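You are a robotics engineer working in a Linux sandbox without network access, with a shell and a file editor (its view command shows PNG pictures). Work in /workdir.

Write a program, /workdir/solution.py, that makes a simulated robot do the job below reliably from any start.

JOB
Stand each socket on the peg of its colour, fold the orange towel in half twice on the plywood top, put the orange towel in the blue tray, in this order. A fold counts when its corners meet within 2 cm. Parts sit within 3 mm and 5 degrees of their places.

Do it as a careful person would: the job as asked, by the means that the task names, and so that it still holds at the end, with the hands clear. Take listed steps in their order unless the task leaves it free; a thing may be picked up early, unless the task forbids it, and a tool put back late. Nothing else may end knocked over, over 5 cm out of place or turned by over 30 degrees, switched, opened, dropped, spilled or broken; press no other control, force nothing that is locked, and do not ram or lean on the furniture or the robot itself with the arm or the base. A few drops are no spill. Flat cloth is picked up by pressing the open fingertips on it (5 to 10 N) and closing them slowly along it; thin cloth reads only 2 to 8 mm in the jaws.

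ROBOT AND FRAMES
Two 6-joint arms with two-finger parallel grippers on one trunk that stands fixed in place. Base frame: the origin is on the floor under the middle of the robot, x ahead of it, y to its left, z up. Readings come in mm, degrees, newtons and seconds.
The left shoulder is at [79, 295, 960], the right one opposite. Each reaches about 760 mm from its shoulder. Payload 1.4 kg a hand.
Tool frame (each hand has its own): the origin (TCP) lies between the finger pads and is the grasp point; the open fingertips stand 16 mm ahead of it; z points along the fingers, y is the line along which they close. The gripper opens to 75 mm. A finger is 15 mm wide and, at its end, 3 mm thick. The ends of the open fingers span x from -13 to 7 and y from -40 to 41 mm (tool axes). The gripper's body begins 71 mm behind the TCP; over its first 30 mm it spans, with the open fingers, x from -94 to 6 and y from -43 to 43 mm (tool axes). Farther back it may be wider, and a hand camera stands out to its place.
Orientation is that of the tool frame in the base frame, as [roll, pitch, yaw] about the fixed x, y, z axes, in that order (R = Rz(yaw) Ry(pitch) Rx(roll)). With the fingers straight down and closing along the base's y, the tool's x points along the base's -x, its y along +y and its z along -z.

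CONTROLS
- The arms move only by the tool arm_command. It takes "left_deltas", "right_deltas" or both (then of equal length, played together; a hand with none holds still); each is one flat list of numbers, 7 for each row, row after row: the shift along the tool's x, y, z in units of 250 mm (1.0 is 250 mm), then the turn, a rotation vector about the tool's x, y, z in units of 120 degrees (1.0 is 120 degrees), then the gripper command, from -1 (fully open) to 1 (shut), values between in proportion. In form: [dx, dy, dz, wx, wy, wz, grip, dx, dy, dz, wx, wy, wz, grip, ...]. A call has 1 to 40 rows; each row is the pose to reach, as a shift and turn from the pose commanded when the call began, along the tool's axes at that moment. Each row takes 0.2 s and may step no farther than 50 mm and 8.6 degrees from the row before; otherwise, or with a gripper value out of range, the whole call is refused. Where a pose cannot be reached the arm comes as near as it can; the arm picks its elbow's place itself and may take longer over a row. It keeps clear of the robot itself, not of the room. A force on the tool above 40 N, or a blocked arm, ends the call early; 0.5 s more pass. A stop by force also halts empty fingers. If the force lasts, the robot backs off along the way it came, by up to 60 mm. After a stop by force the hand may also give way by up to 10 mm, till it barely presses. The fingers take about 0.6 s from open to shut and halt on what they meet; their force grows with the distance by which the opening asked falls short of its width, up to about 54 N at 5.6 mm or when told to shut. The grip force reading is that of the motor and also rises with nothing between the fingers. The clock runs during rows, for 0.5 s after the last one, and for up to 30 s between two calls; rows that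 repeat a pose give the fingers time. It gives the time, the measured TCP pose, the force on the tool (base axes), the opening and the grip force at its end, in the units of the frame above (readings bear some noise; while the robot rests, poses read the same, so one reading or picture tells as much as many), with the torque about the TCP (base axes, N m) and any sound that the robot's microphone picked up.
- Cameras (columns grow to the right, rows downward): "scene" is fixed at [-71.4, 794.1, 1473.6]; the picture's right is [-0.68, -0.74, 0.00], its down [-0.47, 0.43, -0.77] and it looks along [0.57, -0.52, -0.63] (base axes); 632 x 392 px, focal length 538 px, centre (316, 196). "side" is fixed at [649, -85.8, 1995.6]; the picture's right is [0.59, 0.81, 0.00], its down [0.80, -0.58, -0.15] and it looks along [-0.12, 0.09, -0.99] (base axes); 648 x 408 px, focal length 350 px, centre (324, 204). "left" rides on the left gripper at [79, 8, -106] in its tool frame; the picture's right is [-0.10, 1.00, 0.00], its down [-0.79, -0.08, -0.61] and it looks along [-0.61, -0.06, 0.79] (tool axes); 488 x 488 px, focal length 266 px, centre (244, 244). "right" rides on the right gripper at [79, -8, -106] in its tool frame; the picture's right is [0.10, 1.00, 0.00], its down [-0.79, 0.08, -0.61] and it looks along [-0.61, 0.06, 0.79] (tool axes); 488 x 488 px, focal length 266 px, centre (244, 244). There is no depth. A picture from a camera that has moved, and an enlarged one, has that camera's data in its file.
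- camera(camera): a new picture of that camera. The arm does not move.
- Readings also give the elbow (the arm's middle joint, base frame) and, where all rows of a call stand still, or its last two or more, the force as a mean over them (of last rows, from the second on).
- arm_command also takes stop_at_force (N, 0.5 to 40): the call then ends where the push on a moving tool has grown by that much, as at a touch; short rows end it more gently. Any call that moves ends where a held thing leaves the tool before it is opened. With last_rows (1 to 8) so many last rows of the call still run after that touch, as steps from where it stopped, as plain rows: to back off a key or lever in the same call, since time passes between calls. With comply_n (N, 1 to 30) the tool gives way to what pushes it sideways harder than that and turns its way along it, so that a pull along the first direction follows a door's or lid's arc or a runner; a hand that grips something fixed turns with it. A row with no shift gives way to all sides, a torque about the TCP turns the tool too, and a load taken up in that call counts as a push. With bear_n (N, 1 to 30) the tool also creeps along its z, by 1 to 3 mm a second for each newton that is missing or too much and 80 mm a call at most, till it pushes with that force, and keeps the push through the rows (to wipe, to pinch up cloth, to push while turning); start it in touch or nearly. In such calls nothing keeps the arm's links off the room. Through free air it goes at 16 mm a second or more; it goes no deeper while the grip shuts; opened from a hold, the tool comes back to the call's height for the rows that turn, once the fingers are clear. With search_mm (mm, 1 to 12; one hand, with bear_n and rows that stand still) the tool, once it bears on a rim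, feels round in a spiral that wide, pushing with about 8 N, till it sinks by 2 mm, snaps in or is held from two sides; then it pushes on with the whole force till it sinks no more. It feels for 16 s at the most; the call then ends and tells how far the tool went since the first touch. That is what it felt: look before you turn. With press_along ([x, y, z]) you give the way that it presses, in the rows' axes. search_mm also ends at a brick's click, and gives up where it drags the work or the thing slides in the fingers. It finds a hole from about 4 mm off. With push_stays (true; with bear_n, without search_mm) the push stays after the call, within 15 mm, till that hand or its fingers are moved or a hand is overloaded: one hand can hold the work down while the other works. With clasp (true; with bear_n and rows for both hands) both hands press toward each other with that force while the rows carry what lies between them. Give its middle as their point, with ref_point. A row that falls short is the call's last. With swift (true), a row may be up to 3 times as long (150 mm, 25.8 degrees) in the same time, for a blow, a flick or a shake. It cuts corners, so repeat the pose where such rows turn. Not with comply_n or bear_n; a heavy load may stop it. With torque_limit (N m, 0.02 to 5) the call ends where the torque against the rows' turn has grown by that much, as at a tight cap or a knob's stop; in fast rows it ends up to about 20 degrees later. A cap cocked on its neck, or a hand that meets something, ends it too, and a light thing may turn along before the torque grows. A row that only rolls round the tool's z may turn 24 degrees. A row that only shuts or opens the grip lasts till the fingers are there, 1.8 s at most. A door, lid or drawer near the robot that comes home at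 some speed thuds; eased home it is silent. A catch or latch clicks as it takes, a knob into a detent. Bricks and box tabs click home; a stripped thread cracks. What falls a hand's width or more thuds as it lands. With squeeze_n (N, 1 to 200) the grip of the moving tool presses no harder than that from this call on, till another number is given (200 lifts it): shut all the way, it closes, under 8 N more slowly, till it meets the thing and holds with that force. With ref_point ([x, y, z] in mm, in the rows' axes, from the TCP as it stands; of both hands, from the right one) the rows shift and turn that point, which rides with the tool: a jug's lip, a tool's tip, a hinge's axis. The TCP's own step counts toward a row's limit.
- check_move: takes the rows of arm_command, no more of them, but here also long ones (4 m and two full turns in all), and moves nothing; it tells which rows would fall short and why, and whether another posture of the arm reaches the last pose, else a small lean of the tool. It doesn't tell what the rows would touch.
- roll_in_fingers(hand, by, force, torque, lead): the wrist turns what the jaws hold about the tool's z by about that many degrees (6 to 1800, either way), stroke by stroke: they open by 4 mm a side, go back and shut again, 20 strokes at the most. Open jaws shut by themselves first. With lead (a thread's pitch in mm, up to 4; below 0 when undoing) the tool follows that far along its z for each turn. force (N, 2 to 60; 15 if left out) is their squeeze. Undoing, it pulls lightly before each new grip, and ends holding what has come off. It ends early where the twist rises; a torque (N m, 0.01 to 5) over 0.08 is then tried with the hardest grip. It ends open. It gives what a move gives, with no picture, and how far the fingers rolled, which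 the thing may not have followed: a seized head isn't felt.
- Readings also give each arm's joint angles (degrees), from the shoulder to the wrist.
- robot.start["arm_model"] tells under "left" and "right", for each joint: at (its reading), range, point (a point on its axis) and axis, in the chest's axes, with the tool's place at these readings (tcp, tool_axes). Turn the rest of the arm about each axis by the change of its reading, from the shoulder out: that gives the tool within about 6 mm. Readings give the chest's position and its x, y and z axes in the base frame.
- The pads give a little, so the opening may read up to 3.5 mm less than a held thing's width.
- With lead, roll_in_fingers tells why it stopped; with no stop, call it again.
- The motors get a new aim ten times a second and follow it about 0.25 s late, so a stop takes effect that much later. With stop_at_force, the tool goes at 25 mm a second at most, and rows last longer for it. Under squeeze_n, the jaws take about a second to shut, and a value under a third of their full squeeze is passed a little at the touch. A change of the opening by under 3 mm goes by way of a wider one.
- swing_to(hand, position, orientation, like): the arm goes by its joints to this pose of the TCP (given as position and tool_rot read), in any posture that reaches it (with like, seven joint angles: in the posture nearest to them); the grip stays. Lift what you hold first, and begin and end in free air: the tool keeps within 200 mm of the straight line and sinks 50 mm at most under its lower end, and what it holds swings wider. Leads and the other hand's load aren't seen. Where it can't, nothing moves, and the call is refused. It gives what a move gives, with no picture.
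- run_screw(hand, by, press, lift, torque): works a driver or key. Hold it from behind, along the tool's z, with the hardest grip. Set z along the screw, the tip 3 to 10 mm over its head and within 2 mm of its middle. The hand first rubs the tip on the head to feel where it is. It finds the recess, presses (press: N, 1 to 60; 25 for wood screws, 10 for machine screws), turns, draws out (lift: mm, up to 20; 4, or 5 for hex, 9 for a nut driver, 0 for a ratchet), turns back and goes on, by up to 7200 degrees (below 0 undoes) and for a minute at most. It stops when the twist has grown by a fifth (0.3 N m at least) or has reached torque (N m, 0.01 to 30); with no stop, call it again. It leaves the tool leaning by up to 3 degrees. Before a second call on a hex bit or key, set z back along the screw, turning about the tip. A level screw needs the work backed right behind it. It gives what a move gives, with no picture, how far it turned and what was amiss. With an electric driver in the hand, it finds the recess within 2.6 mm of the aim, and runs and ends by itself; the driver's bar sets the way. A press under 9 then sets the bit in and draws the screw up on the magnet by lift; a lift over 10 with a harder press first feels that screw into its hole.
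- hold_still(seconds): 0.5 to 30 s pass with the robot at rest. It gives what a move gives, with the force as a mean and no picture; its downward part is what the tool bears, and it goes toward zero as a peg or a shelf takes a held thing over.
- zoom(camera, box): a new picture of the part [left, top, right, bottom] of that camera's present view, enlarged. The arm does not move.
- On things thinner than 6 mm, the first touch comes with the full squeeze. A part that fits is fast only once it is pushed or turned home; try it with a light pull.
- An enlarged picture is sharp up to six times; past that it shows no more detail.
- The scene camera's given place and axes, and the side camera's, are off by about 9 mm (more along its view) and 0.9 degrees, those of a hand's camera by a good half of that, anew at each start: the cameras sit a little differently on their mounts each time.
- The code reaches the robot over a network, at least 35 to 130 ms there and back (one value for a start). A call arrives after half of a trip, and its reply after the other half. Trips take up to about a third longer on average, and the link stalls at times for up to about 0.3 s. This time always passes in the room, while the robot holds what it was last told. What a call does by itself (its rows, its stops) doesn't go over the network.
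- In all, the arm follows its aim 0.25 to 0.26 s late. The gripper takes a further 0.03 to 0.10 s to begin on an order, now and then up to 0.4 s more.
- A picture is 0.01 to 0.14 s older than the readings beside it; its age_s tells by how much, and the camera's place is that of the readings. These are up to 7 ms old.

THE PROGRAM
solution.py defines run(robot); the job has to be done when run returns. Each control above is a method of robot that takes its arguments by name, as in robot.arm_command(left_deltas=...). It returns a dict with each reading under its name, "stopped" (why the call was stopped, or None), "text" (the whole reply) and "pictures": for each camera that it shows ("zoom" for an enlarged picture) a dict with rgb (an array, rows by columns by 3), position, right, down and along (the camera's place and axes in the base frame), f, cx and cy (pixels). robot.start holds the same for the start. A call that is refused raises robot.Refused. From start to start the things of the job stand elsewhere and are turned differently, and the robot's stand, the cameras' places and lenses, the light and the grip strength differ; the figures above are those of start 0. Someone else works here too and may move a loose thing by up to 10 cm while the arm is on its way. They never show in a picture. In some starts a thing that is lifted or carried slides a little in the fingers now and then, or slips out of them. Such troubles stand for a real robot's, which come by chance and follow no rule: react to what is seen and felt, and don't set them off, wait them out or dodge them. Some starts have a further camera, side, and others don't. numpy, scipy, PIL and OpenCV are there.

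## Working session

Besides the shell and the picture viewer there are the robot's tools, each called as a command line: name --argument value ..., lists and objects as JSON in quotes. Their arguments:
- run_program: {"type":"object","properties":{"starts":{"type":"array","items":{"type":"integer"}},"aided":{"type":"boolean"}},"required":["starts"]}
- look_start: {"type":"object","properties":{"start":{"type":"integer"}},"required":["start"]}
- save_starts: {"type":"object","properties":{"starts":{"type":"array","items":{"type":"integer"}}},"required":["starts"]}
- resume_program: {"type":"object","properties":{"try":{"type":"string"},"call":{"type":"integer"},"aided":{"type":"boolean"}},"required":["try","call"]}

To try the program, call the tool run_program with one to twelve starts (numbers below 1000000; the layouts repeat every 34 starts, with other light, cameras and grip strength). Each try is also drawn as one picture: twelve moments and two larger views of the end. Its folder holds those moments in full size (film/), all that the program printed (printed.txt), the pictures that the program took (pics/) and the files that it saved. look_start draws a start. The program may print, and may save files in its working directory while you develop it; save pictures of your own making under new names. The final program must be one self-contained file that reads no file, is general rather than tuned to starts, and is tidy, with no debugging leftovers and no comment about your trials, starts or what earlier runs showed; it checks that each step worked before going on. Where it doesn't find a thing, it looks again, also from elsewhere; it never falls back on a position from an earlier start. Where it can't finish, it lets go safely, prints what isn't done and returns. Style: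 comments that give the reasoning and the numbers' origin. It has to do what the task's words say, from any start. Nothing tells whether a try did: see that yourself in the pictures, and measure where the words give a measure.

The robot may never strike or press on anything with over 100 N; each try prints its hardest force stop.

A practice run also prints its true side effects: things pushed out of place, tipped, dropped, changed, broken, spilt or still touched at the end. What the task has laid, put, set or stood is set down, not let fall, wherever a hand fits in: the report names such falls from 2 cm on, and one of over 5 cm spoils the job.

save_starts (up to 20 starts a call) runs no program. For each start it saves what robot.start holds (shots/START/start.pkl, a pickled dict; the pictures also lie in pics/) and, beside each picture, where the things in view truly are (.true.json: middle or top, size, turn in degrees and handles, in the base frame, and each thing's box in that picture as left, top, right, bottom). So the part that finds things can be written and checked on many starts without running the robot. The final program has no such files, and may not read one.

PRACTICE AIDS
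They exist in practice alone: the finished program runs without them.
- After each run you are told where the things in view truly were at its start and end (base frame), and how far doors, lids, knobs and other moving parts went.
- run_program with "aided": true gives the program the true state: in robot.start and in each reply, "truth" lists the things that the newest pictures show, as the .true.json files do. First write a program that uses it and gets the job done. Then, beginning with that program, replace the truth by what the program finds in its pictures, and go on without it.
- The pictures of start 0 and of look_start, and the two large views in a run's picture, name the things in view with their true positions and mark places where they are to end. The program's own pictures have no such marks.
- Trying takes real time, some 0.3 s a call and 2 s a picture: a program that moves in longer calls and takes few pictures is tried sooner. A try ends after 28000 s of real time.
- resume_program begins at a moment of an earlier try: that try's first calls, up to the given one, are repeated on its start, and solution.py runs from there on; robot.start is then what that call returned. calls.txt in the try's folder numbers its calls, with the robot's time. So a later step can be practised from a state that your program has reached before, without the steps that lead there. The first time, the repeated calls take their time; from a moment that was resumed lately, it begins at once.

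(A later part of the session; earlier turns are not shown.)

```bash
cd /workdir; sed -n 1,620p solution.py
```

```text
"""Stand seven sockets on their pegs, fold a towel in half twice and lay it in a tray.

The arms are soft and their readings are off by degrees, so each arm first calibrates itself
with its hand camera, and every grasp and placement is aimed from a fresh, close picture.
Lengths are in mm and angles in degrees, in the base frame unless a comment says otherwise.
"""
import cv2
import numpy as np
from scipy.spatial.transform import Rotation

# The sizes and colours of the things, as measured in calibrated hand camera pictures.
TABLE = 735.0                           # height of the plywood top
COLOURS = ("orange", "purple", "yellow", "green", "blue", "red", "white")   # in the rail's order
# Hue, its spread and the least saturation of the labels and bands.
HUE = {"orange": (22, 8, .62), "purple": (280, 28, .33), "yellow": (46, 9, .62),
       "green": (125, 40, .3), "blue": (223, 20, .33), "red": (2, 10, .55)}
BAND_TINT = np.array([-54, 65, -86, -151, 112, -4])     # direction of band / steel in log colour
RADIUS = np.array([10.9, 10.9, 11.4, 12.2, 13.6, 15.3, 16.7])               # of each socket
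HEIGHT = 38.0                           # of every socket
BAND = (16.0, 28.3)                     # the coloured band's edges over the socket's foot
RAIL_TOP = TABLE + 12.3
PEG_TOP = RAIL_TOP + 15
# In the rail's frame, which starts at the middle peg: its outline, pegs and square labels.
RAIL_MIDDLE, RAIL_HALF = np.array([-10, -7.5]), np.array([30, 132.5])
PEG_Y = np.array([106.8, 72.6, 37.0, 0.0, -38.4, -78.2, -119.4])
LABEL_FROM_PEG = np.array([-30.5, 8.0])
LABEL_HALF = 6.1
TOWEL_AREA = 370 * 320
TRAY_AREA = 270 * 260
TRAY_RIM = 30                           # height over the table

X, Y, Z = np.eye(3)


class Trouble(Exception):
    """A step cannot be finished."""


def unit(v):
    return v / (np.linalg.norm(v, axis=-1, keepdims=True) + 1e-12)


def length(v):
    return np.linalg.norm(v, axis=-1)


def turn(vector):
    """Rotation matrix of a rotation vector in degrees."""
    return cv2.Rodrigues(np.radians(np.asarray(vector, float)))[0]


def turn_vector(matrix):
    return Rotation.from_matrix(matrix).as_rotvec(degrees=True)


def bearing(v):
    return np.degrees(np.arctan2(v[1], v[0]))


def wrap(angle, period=360):
    return (angle + period / 2) % period - period / 2


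def at_height(point, z):
    return np.array([point[0], point[1], z], float)


def heading_of(axes):
    return wrap(bearing(axes[:, 1]) - 90)


def hand_axes(heading, lean, roll=0):
    """Tool axes: fingers down, leaning forward along `heading`, rolled about themselves."""
    return turn(heading * Z) @ turn((180 - lean) * Y) @ turn(roll * Z)


# ---------------------------------------------------------------- one arm

JOINTS = [0, 1, 3, 4, 5, 6]             # the third of the seven readings is a dummy
# Degrees per joint. FRICTION is how far a moving joint trails its command (a first guess,
# learnt on the way); PLAY is how far the link then trails the motor's reading.
FRICTION = np.array([.2, .85, .65, .7, .52, .45])
PLAY = np.array([.14, 0, 0, 0, .06, .06])
SAG = np.array([0, .0014, 0, 0, 0, 0])  # degrees per mm of reach: the shoulder bends unread
STIFFNESS = np.array([1.4, 1.4, 1.4, .6, .18, .18])     # N m per degree off the aim
TIP = np.array([4, 0, 16.])             # between the fingers' ends, in the tool's frame


class Arm:
    """Kinematics of one arm, with what is known of its errors and its friction."""

    def __init__(self, start, name):
        self.name, self.side = name, 1 if name == "left" else -1
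        model, chest = start["arm_model"][name], np.array(start["chest position"])
        self.zero, self.limits, points, axes = (
            np.array(model[key])[JOINTS] for key in ("at", "range", "point", "axis"))
        self.points, self.axes = points + chest, unit(axes)
        self.base = self.points[0]
        self.tcp = np.array(model["tcp"]) + chest
        self.tool = Rotation.from_matrix(np.array(model["tool_axes"]).T).as_matrix()
        picture = start["pictures"][name]
        self.lens = self.tool.T @ (picture["position"] - self.tcp)
        self.lens_axes = self.tool.T @ np.array([picture[k] for k in ("right", "down", "along")]).T
        self.set_errors(np.zeros(13))
        self.friction = FRICTION.copy()
        self.way = np.zeros(6)          # from -1 to 1: against which side friction holds
        self.grip = -1.0
        self.read(start)
        self.aim = self.joints.copy()

    def read(self, reply):
        """Take in a reply. The joints come from the tool's pose, which has more digits."""
        axes = Rotation.from_euler("xyz", reply[self.name + "_tool_rot"], degrees=True).as_matrix()
        rough = np.array(reply[self.name + "_joint angles"])[JOINTS]
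        self.joints = self.solve(np.array(reply[self.name + "_position"]), axes, rough, -3)[0]
        self.width = reply[self.name + "_gripper_width"]
        self.force = np.array(reply[self.name + "_ft_force"])

    def forward(self, joints):
        """Tool place, tool axes and Jacobian (mm and degrees per degree) of an ideal arm."""
        rotation, shift, points, axes = np.eye(3), np.zeros(3), [], []
        for point, axis, angle in zip(self.points, self.axes, joints - self.zero):
            points.append(rotation @ point + shift)
            axes.append(rotation @ axis)
            rotation = rotation @ turn(axis * angle)
            shift = points[-1] - rotation @ point
        place, axes = rotation @ self.tcp + shift, np.array(axes)
        return place, rotation @ self.tool, np.vstack([np.radians(np.cross(axes, place - points)).T, axes.T])

    def solve(self, place, axes, joints, margin=0):
        """Joints of an ideal arm for this pose, and whether they reach it."""
        weight = np.array([1, 1, 1, 4, 4, 4])           # a degree counts like 4 mm
        for _ in range(25):
            here, frame, jacobian = self.forward(joints)
            error = np.r_[place - here, turn_vector(axes @ frame.T)] * weight
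            if abs(error).max() < .02:
                return joints, True
            jacobian *= weight[:, None]
            step = np.linalg.solve(jacobian.T @ jacobian + .01 * np.eye(6), jacobian.T @ error)
            joints = np.clip(joints + step * min(1, 25 / abs(step).max()),
                             self.limits[:, 0] + margin, self.limits[:, 1] - margin)
        return joints, False

    def set_errors(self, errors):
        """Six joint offsets, the camera's shift and turn on its mount, and a height offset.

        The readings are right about the tool's place in the start posture, however askew
        the wrist is, so what the offsets would add there is taken off everywhere.
        """
        self.errors = errors
        self.shift = self.tcp - self.forward(self.zero + errors[:6])[0] + errors[12] * Z
        # A wrist that is bent farther than it reads, or may be, has that much less way to go.
        self.top = self.limits[:, 1] - np.eye(6)[3] * (max(errors[3] - 3, 0) if errors.any() else 6)

    def true_pose(self, joints, way):
        place, axes, _ = self.forward(joints + self.bend(self.forward(joints)[0]) - PLAY * way)
        return place + self.shift, axes

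    def bend(self, place):
        """True joint angles less their readings."""
        return self.errors[:6] + SAG * (length((place - self.base)[:2]) - 400)

    def joints_for(self, place, axes, near=None, margin=1):
        """The readings at which the tool truly has this pose, and whether it can."""
        bend = self.bend(place)
        if near is None:
            near = np.array([-self.side * bearing(place - self.base), 35, 85, 40, 90, 0])
        joints, reached = self.solve(place - self.shift, axes, near + bend, -8)
        within = np.clip(joints - bend, self.limits[:, 0] + margin, self.top - margin)
        return within, reached and np.allclose(within, joints - bend) and within[2] > 7 * margin

    def reaches(self, place, axes, margin=5):
        return self.joints_for(place, axes, margin=margin)[1]

    def pose(self):
        """Where the tool truly is."""
        return self.true_pose(self.joints, self.way)

    def mount(self):
        return self.lens + self.errors[6:9], turn(self.errors[9:12]) @ self.lens_axes

    def camera(self, joints, way):
        (place, axes), (lens, lens_axes) = self.true_pose(joints, way), self.mount()
        return place + axes @ lens, axes @ lens_axes


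def tip_pose(arm, tip, axes):
    """The pose with the fingertips at `tip`, leaning outward as far as the reach demands."""
    hinge = np.cross(unit(at_height(tip - arm.base, 0)), Z)
    for margin in 5, 3:
        for lean in range(0, 41, 3):    # any more would bring the camera down to the tray's rim
            leaning = turn(lean * hinge) @ axes
            if arm.reaches(tip - leaning @ TIP, leaning, margin):
                return tip - leaning @ TIP, leaning
    raise Trouble(f"the {arm.name} arm does not reach far enough")


def tip_of(arm):
    place, axes = arm.pose()
    return place + axes @ TIP


# ---------------------------------------------------------------- pictures

class View:
    """A picture together with the place and axes of its camera."""

    def __init__(self, picture, arm=None):
        self.rgb = cv2.GaussianBlur(picture["rgb"].astype(np.float32), (0, 0), 0.7)
        self.hsv = cv2.cvtColor(self.rgb / 255, cv2.COLOR_RGB2HSV)
        self.f = picture["f"]
        self.centre = np.array([picture["cx"], picture["cy"]]) - 0.5   # of pixel middles
        self.size = np.array(self.rgb.shape[1::-1])
        self.place = np.array(picture["position"], float)
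        self.axes = np.array([picture[k] for k in ("right", "down", "along")], float).T
        self.arm = arm
        if arm:
            self.joints, self.way = arm.joints.copy(), arm.way.copy()
            self.update()

    def update(self):
        """Place a hand camera by the arm's present calibration."""
        self.place, self.axes = self.arm.camera(self.joints, self.way)

    def project(self, points, pose=None):
        place, axes = pose or (self.place, self.axes)
        local = (np.asarray(points) - place) @ axes
        return local[..., :2] / np.maximum(local[..., 2:], 1) * self.f + self.centre

    def ray(self, pixels):
        flat = (np.asarray(pixels, float) - self.centre) / self.f
        return np.concatenate([flat, np.ones(flat.shape[:-1] + (1,))], -1) @ self.axes.T

    def cast(self, pixels, z):
        """Where the pixels' rays meet the level z."""
        ray = self.ray(pixels)
        return self.place + ray * (z - self.place[2]) / np.minimum(ray[..., 2:], -1e-3)

    def shows(self, pixels, margin=2):
        return ((pixels > margin) & (pixels < self.size - 1 - margin)).all(-1)

    def sample(self, image, pixels, how=cv2.INTER_LINEAR):
        grid = pixels.reshape(len(pixels), -1, 2).astype(np.float32)
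        found = cv2.remap(image, grid, None, how, borderMode=cv2.BORDER_REPLICATE)
        return found.reshape(pixels.shape[:-1] + image.shape[2:])

    def likeness(self, colour):
        """From 0 to 1 for each pixel: how well it matches a band's or label's colour."""
        hue, saturation, value = cv2.split(self.hsv)
        if colour == "white":
            return np.clip((.3 - saturation) / .08, 0, 1) * np.clip((value - .3) / .1, 0, 1)
        middle, spread, least = HUE[colour]
        return (np.clip(2.5 - 2 * np.abs(wrap(hue - middle)) / spread, 0, 1)
                * np.clip(.5 + (saturation - least) / .12, 0, 1) * np.clip((value - .1) / .06, 0, 1))

    def edges(self, points, along, outward, tint, reach):
        """Find a model's edges to a fraction of a pixel.

        Across each projected edge point, look within `reach` pixels for the steepest
        outward fall of the colour `tint`. Gives pixels, their normals, and which count.
        """
        pixels = self.project(points)
        tangent = unit(self.project(points + .05 * along) - pixels)
        normal = tangent[:, ::-1] * [1, -1]
        normal *= np.sign(((self.project(points + .05 * outward) - pixels) * normal).sum(1))[:, None]
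        steps = np.arange(-reach - .5, reach + .51, .25)
        line = pixels[:, None] + steps[:, None] * normal[:, None]
        profile = sum(self.sample(self.rgb, line + side * tangent[:, None], cv2.INTER_CUBIC)
                      for side in (-1, 0, 1)) / 3
        profile = (profile * np.broadcast_to(tint, points.shape)[:, None]).sum(2)
        fall, steps = profile[:, :-4] - profile[:, 4:], steps[2:-2]
        peak = np.argmax(fall * np.exp(-.3 * (steps / reach) ** 2), 1)
        height = fall[np.arange(len(peak)), peak]
        weight = np.clip(fall - .6 * height[:, None], 0, None) * (abs(steps - steps[peak, None]) < 2) + 1e-9
        offset = (weight * steps).sum(1) / weight.sum(1)
        good = (height > 4) & (peak > 0) & (peak < len(steps) - 1) & self.shows(pixels, reach)
        return pixels + offset[:, None] * normal, normal, good


def robust_fit(residuals, start, prior, scale, rounds=4):
    """Gauss-Newton that gives outliers little say; `prior(x)` is in standard deviations."""
    x = np.array(start, float)
    for _ in range(rounds):
        weight = 1 / (1 + (residuals(x) / scale) ** 2) / scale

        def weighted(v):
            return np.r_[residuals(v) * weight, prior(v)]
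        now = weighted(x)
        slope = np.array([(weighted(x + 1e-3 * e) - now) / 1e-3 for e in np.eye(len(x))]).T
        x -= np.linalg.lstsq(slope, now, rcond=None)[0]
    return x


# ---------------------------------------------------------------- the rail

class Rail:
    """The peg rail, given by its middle peg's x and y and its turn."""

    def __init__(self, pose):
        self.pose = np.array(pose, float)
        self.axes = turn(pose[2] * Z)
        self.pegs = at_height(pose, RAIL_TOP) + np.outer(PEG_Y, self.axes[:, 1])
        self.labels = self.pegs + self.axes[:, :2] @ LABEL_FROM_PEG

    def spot(self, x, y):
        """The point of the table so far behind and left of the middle peg."""
        return at_height(self.pose, TABLE) + self.axes @ [x, y, 0]

    def covers(self, points, margin=0):
        local = ((points - self.pegs[3]) @ self.axes)[..., :2]
        return (abs(local - RAIL_MIDDLE) < RAIL_HALF + margin).all(-1)


def label_spots(view):
    """Patches of a label's colour and about its size, with black around them."""
    spots = []
    value = view.hsv[..., 2]
    for index, colour in enumerate(COLOURS[:-1]):       # white is too like the numerals
        count, patches, stats, middles = cv2.connectedComponentsWithStats(
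            (view.likeness(colour) > .5).astype(np.uint8))
        for k in np.flatnonzero(stats[1:count, 4] >= 6) + 1:
            here, right, down = view.cast(middles[k] + [[0, 0], [1, 0], [0, 1]], RAIL_TOP)
            area = stats[k, 4] * length(np.cross(right - here, down - here))
            if 50 < area < 400:
                patch = (patches == k).astype(np.uint8)
                around = cv2.dilate(patch, np.ones((7, 7))) > cv2.dilate(patch, np.ones((3, 3)))
                if np.median(value[around]) < .85 * np.median(value[patch > 0]):
                    spots.append((index, here))
    return spots


def label_middle(view, guess, axes):
    """The pixel at the middle of the square label near `guess`, or None if it is hidden."""
    sides = [(sign * axes[:, k], axes[:, 1 - k]) for k in (0, 1) for sign in (1, -1)]
    outward, along = (np.repeat([side[k] for side in sides], 5, 0) for k in (0, 1))
    outline = LABEL_HALF * (outward + along * np.tile(np.linspace(-.6, .6, 5), 4)[:, None])
    per_mm = view.f / length(guess - view.place)
    fit = np.zeros(5)                   # shift in x and y; growth and shear by blur and camera error

    def model(v):
        return guess + at_height(v, 0) + outline @ [[1 + v[2], v[4], 0], [v[4], 1 + v[3], 0], Z]
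    for reach in (3, 1.5):
        colour = view.sample(view.rgb, view.project([guess + at_height(fit, 0)]))[0]
        # Without its grey part, a colour does not blur into the white numeral beside it.
        tint = unit(colour - colour.mean() * (np.ptp(colour) > .3 * colour.max()))
        found, normal, good = view.edges(model(fit), along, outward, tint, max(2, reach * per_mm))

        def misfit(v):
            return ((view.project(model(v)) - found) * normal).sum(1) * good
        fit = robust_fit(misfit, fit, lambda v: v / [5, 5, .1, .1, .05], reach * per_mm / 3)
    agree = (good & (abs(misfit(fit)) < max(.6, .5 * per_mm))).reshape(4, 5).sum(1)
    if agree.min() >= 2 and agree.sum() >= 14 and abs(fit[2:4]).max() < .27:
        return view.project(guess + at_height(fit, 0))
    return None


def find_labels(view):
    """The rail's labels as {colour index: pixel}; empty if fewer than three are seen.

    Two patches fix a row; the row that most patches fit, at the true scale, is the
    rail. The leaflet prints the same row smaller, and with no wood in front of it.
    """
    spots = label_spots(view)
    best, best_score = None, 2
    for i, first in spots:
        for j, second in spots:
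            step = (first - second) / (PEG_Y[i] - PEG_Y[j] + 1e-9)
            if j <= i or not .78 < length(step) < 1.25:
                continue
            row = first + np.outer(PEG_Y - PEG_Y[i], step)
            matched = {k: p for k, p in spots if length(p - row[k]) < 5}
            score = len(matched) - 4 * abs(length(step) - 1)
            if score > best_score and np.median(
                    view.sample(view.hsv, view.project(row + 32 * np.cross(Z, step)))[:, 1]) > .25:
                best, best_score = (row, matched, unit(step)), score
    if best is None:
        return {}
    row, matched, along = best
    axes = np.array([np.cross(along, Z), along, Z]).T
    found = {k: label_middle(view, matched.get(k, row[k]), axes) for k in range(len(COLOURS))}
    found = {k: pixel for k, pixel in found.items() if pixel is not None}
    return found if len(found) >= 3 else {}


def rail_from(view, labels):
    """The rail that puts its labels where this view shows them."""
    points = view.cast(list(labels.values()), RAIL_TOP)
    along, middle = np.polyfit(PEG_Y[list(labels)], points[:, :2], 1)
    yaw = bearing(along) - 90
    return Rail([*(middle - turn(yaw * Z)[:2, :2] @ LABEL_FROM_PEG), yaw])


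# ---------------------------------------------------------------- sockets in pictures

# A socket's flank mirrors the wood, so only its flat end and its band show well. Blue
# less 0.4 red is near zero on wood, towel and dark things, and high on bare steel.
STEEL = np.array([-.4, 0, 1], np.float32)


def spokes(view, foot, axis, angles):
    """Unit vectors round a socket's axis; angle 0 faces the camera."""
    sight = view.place - foot
    facing = unit(sight - (sight * axis).sum(-1, keepdims=True) * axis)
    a = np.radians(angles)[:, None]
    return np.cos(a) * facing[..., None, :] + np.sin(a) * np.cross(axis, facing)[..., None, :]


def flank(view, foot, axis, radius, heights):
    """Pixels on the near side of one or many sockets, at these heights over the foot."""
    around = radius * spokes(view, foot, axis, np.linspace(-50, 50, 7))
    return view.project(np.concatenate(
        [(foot + h * axis)[..., None, :] + around for h in heights], -2))


def ring_scores(view, middle, half, radii):
    """How much each place round `middle` looks like a steel disc's centre, per radius.

    The picture is laid out on the level of `middle` at 1 mm a cell, where the end of a
    standing socket is a true circle. Gives the cells' places and scores up to 1.
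    """
    pad = 19
    xs, ys = (middle[k] + np.arange(-half[k] - pad, half[k] + pad + 1.) for k in (0, 1))
    cells = np.stack(np.meshgrid(xs, ys, [middle[2]]), -1)[:, :, 0]
    pixels = view.project(cells)
    steel = view.sample(view.rgb @ STEEL, pixels)
    inner = np.s_[pad:-pad, pad:-pad]
    size, centre = steel[inner].shape[::-1], (np.array(steel.shape[::-1]) - 1) / 2
    angles = np.linspace(0, 2 * np.pi, 20, endpoint=False)
    scores = []
    for radius in radii:
        falls = [cv2.getRectSubPix(steel, size, tuple(centre + (radius - 1) * way))
                 - cv2.getRectSubPix(steel, size, tuple(centre + (radius + 1.3) * way))
                 for way in np.c_[np.cos(angles), np.sin(angles)]]
        scores.append(np.clip(np.array(falls) / 16, -1, 1).mean(0))
    return cells[inner], np.array(scores) * view.shows(pixels[inner])


def fit_socket(view, index, foot, axis, slack):
    """Fit a socket's end and band to the picture's edges.

    `slack` is how far off the guess may be: mm in x, y and z, degrees about x, y and z.
    Gives the foot, the axis and the share of the edges that agree.
    """
    radius, pivot = RADIUS[index], foot + 28 * axis
    per_mm = view.f / length(pivot - view.place)
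    whole = spokes(view, foot, axis, np.arange(0, 360, 10))
    near = spokes(view, foot, axis, np.arange(-70, 71, 10))
    band, steel = (np.median(view.sample(view.rgb, flank(view, foot, axis, radius, h)), 0)
                   for h in ((21, 26), (12, 34)))
    parts = [(near, BAND[0], -axis, unit(band - steel)), (near, BAND[1], axis, unit(band - steel))]
    for height, out in ((HEIGHT, axis), (0, -axis)):
        if unit(view.place - foot - height * axis) @ out > .12:
            parts.append((whole, height, whole, STEEL))
    points = np.vstack([foot + h * axis + radius * ring for ring, h, _, _ in parts]) - pivot
    along = np.vstack([np.cross(axis, part[0]) for part in parts])
    outward, tint = (np.vstack([np.broadcast_to(part[k], part[0].shape) for part in parts])
                     for k in (2, 3))

    def model(v):
        return pivot + v[:3] + points @ turn(v[3:]).T
    fit = np.zeros(6)
    for reach in (2, 1.2, .8):
        found, normal, good = view.edges(model(fit), along, outward, tint, max(1.75, reach * per_mm))

        def misfit(v):
            return ((view.project(model(v)) - found) * normal).sum(1) * good
        fit = robust_fit(misfit, fit, lambda v: v / slack, max(.5, reach * per_mm / 3))
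    agree = np.mean(good & (abs(misfit(fit)) < max(.7, .35 * per_mm)))
    axis = turn(fit[3:]) @ axis
    return pivot + fit[:3] - 28 * axis, axis, agree


def paler(view, band, bare):
    """From 0 to 1: whether the pixels `band` are white, that is, far paler than the steel."""
    band, bare = (np.percentile(view.sample(view.rgb, pixels).min(-1), 30, -1) for pixels in (band, bare))
    return np.clip((band / (bare + 1) - 1.2) / .5, 0, 1)


def band_matches(view, band, bare):
    """From 0 to 1 for each colour: how well it fits the band of a standing socket.

    Light from the wood tints band and steel alike, so their ratio keeps the band's colour.
    """
    red, green, blue = np.log((np.median(view.sample(view.rgb, band), 0) + 5)
                              / (np.median(view.sample(view.rgb, bare), 0) + 5))
    tint = np.array([red - green, blue - green])
    coloured = np.clip((length(tint) - .15 - .3 * max(green, 0)) / .2, 0, 1)
    nearness = np.clip(1.5 - abs(wrap(bearing(tint) - BAND_TINT)) / 20, 0, 1)
    return np.r_[coloured * nearness, (1 - coloured) * paler(view, band, bare)]


def standing_sockets(view, middle, half, ignore=(), flipped=False):
    """Sockets that stand within `half` of `middle`, on its level: {colour index: (foot, score)}.

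    One that is `flipped` stands on its head, and so wears its band lower.
    """
    heights = ((12, 14), (25,)) if flipped else ((22, 25), (10,))       # on the band, and off it
    radii = np.array([10.5, 11.5, 13, 14.6, 16])
    cells, scores = ring_scores(view, middle + HEIGHT * Z, half, radii)
    score = scores.max(0).astype(np.float32)
    peaks = (score > .6) & (score == cv2.dilate(score, np.ones((19, 19))))
    found = {}
    for row, column in zip(*np.nonzero(peaks)):
        foot, radius = cells[row, column] - HEIGHT * Z, radii[scores[:, row, column].argmax()]
        top = view.project(cells[row, column])
        if any(length(view.cast(top, other[2] + HEIGHT) - HEIGHT * Z - other) < 15 for other in ignore):
            continue
        band, bare = (flank(view, foot, Z, radius, h) for h in heights)
        match = band_matches(view, band, bare) * (abs(RADIUS - radius) < 2.3)
        index = int(match.argmax())
        merit = score[row, column] ** 2 * match[index] * min(1, length(band[3] - bare[3]) / 5)   # 0 from above
        if match[index] > .4 and view.shows(bare).all() and merit > found.get(index, (0, .2))[1]:
            found[index] = foot, merit
    return found


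def steel_and_ground(view, rail):
    """From 0 to 1 for each pixel: whether it may be a lying socket's flank, which mirrors the
    grey ceiling and is brighter than the rail, and whether it is the bare table or rail."""
    pixels, value = np.stack(np.meshgrid(*map(np.arange, view.size)), -1), view.hsv[..., 2]
    on_rail = rail.covers(view.cast(pixels, RAIL_TOP), 4) | rail.covers(view.cast(pixels, TABLE), 4)
    steel = np.clip((view.rgb[..., 2] / (view.rgb[..., 0] + 1) - .72) / .12, 0, 1)
    if on_rail.any():
        steel[on_rail & (value < 1.3 * np.median(value[on_rail]))] = 0
    return steel, np.maximum(wood_mask(view), on_rail * (1 - steel))


def lying_socket(view, index, middle, reach, rail):
    """The likeliest socket on its side within `reach` of `middle`: foot, axis and score.

    Bare steel runs from the band to both ends, the longer part to the foot, and no farther.
    """
    radius, (steel, ground) = RADIUS[index], steel_and_ground(view, rail)
    blur = np.clip(2.5 * length(middle - view.place) / view.f, 1.5, 4.5)       # mm
    likeness = view.likeness(COLOURS[index])

    def grid(centre, half, step):
        steps = np.arange(-half, half + .1, step)
        return centre + np.stack(np.meshgrid(steps, steps, [0]), -1).reshape(-1, 3)

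    def best_of(bands, headings):
        axes = np.tile([turn(heading * Z) @ X for heading in headings], (len(bands), 1))
        feet = np.repeat(bands, len(headings), 0) - np.mean(BAND) * axes
        band, bare, beyond = (flank(view, feet, axes, radius, heights) for heights in (
            (BAND[0] + blur, BAND[1] - blur), (blur, BAND[0] - blur, BAND[1] + blur, HEIGHT - blur),
            (-2 - blur, HEIGHT + 2 + blur)))
        beside = view.project((feet + np.mean(BAND) * axes)[:, None]
                              + (radius + 2 + blur) * spokes(view, feet, axes, [-90, 90]))
        match = view.sample(likeness, band).mean(-1)
        if COLOURS[index] == "white":   # counts for less, as paper and glints are white too
            match *= .6 * paler(view, band, bare)
        around = (view.sample(ground, beyond).mean(-1) * 2 + view.sample(ground, beside).mean(-1)) / 3
        both_ends = view.sample(steel, bare).reshape(len(feet), 2, -1).mean(-1).prod(-1)
        scores = match * both_ends * around ** 2 * view.shows(beyond).all(-1)
        best = scores.argmax()
        return feet[best], axes[best], scores[best]
    bands = grid(middle + radius * Z, reach, 3)
    bands[:, 2] = np.where(rail.covers(bands), RAIL_TOP, TABLE) + radius
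    near_ground = cv2.blur(ground, (int(60 * view.f / length(middle - view.place)),) * 2) > .3
    bands = bands[view.sample(likeness * near_ground, view.project(bands)) * view.shows(view.project(bands)) > .5]
    if not len(bands):
        return None, None, 0
    foot, axis, _ = best_of(bands[::len(bands) // 600 + 1], range(0, 360, 20))
    return best_of(grid(foot + np.mean(BAND) * axis, 3, 1), range(0, 360, 4))


# ---------------------------------------------------------------- towel, tray and fingers in pictures

def cloth_mask(view):
    """Under every light the towel's hue stays below 22 degrees and the wood's above 28."""
    hue, saturation, value = cv2.split(view.hsv)
    return (abs(hue - 15) < 10) & (saturation > .25) & (saturation * value > .13)


def wood_mask(view):
    hue, saturation, value = cv2.split(view.hsv)
    return (abs(hue - 40) < 15) & (saturation > .15) & (saturation * value > .04)


def tray_mask(view):
    hue, saturation, value = cv2.split(view.hsv)
    return (abs(hue - 211) < 13) & (saturation > .38) & (saturation * value > .08)


def largest_patch(mask):
    mask = cv2.morphologyEx(mask.astype(np.uint8), cv2.MORPH_OPEN, np.ones((3, 3)))
    outlines = cv2.findContours(mask, cv2.RETR_EXTERNAL, cv2.CHAIN_APPROX_NONE)[0]
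    return max(outlines, key=cv2.contourArea)[:, 0].astype(float) if outlines else None


def footprint(views, mask_of, z):
    """The outline of the largest patch that the views show on the level z, and its area.

    The views are laid out on a 2 mm grid that covers what the arms can reach.
    """
    cells = np.stack(np.meshgrid(np.arange(150., 900, 2), np.arange(-850., 850, 2), [z]), -1)[:, :, 0]
    covered = False
    for view in views:
        pixels = view.project(cells)
        covered = covered | view.shows(pixels) & (view.sample(mask_of(view).astype(np.float32), pixels) > .5)
    outline = largest_patch(covered)
    if outline is None:
        return None, 0
    return cells[tuple(outline.astype(int).T[::-1])], 4 * cv2.contourArea(outline.astype(np.float32))


def middle_of(points):
    return at_height(cv2.minAreaRect(points[:, :2].astype(np.float32))[0], TABLE)


def quadrangle(points):
    """The four points that span the largest area, counter-clockwise."""
    hull = cv2.convexHull(points[:, :2].astype(np.float32))[:, 0].astype(float)
    box = cv2.boxPoints(cv2.minAreaRect(hull.astype(np.float32))).astype(float)
    corners = sorted(box, key=lambda p: bearing(p - box.mean(0)))
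    for k in list(range(4)) * 3:
        chord = corners[(k + 1) % 4] - corners[k - 1]
        corners[k] = hull[np.argmax(hull @ [chord[1], -chord[0]])]
    return np.array([at_height(corner, points[0, 2]) for corner in corners])
```

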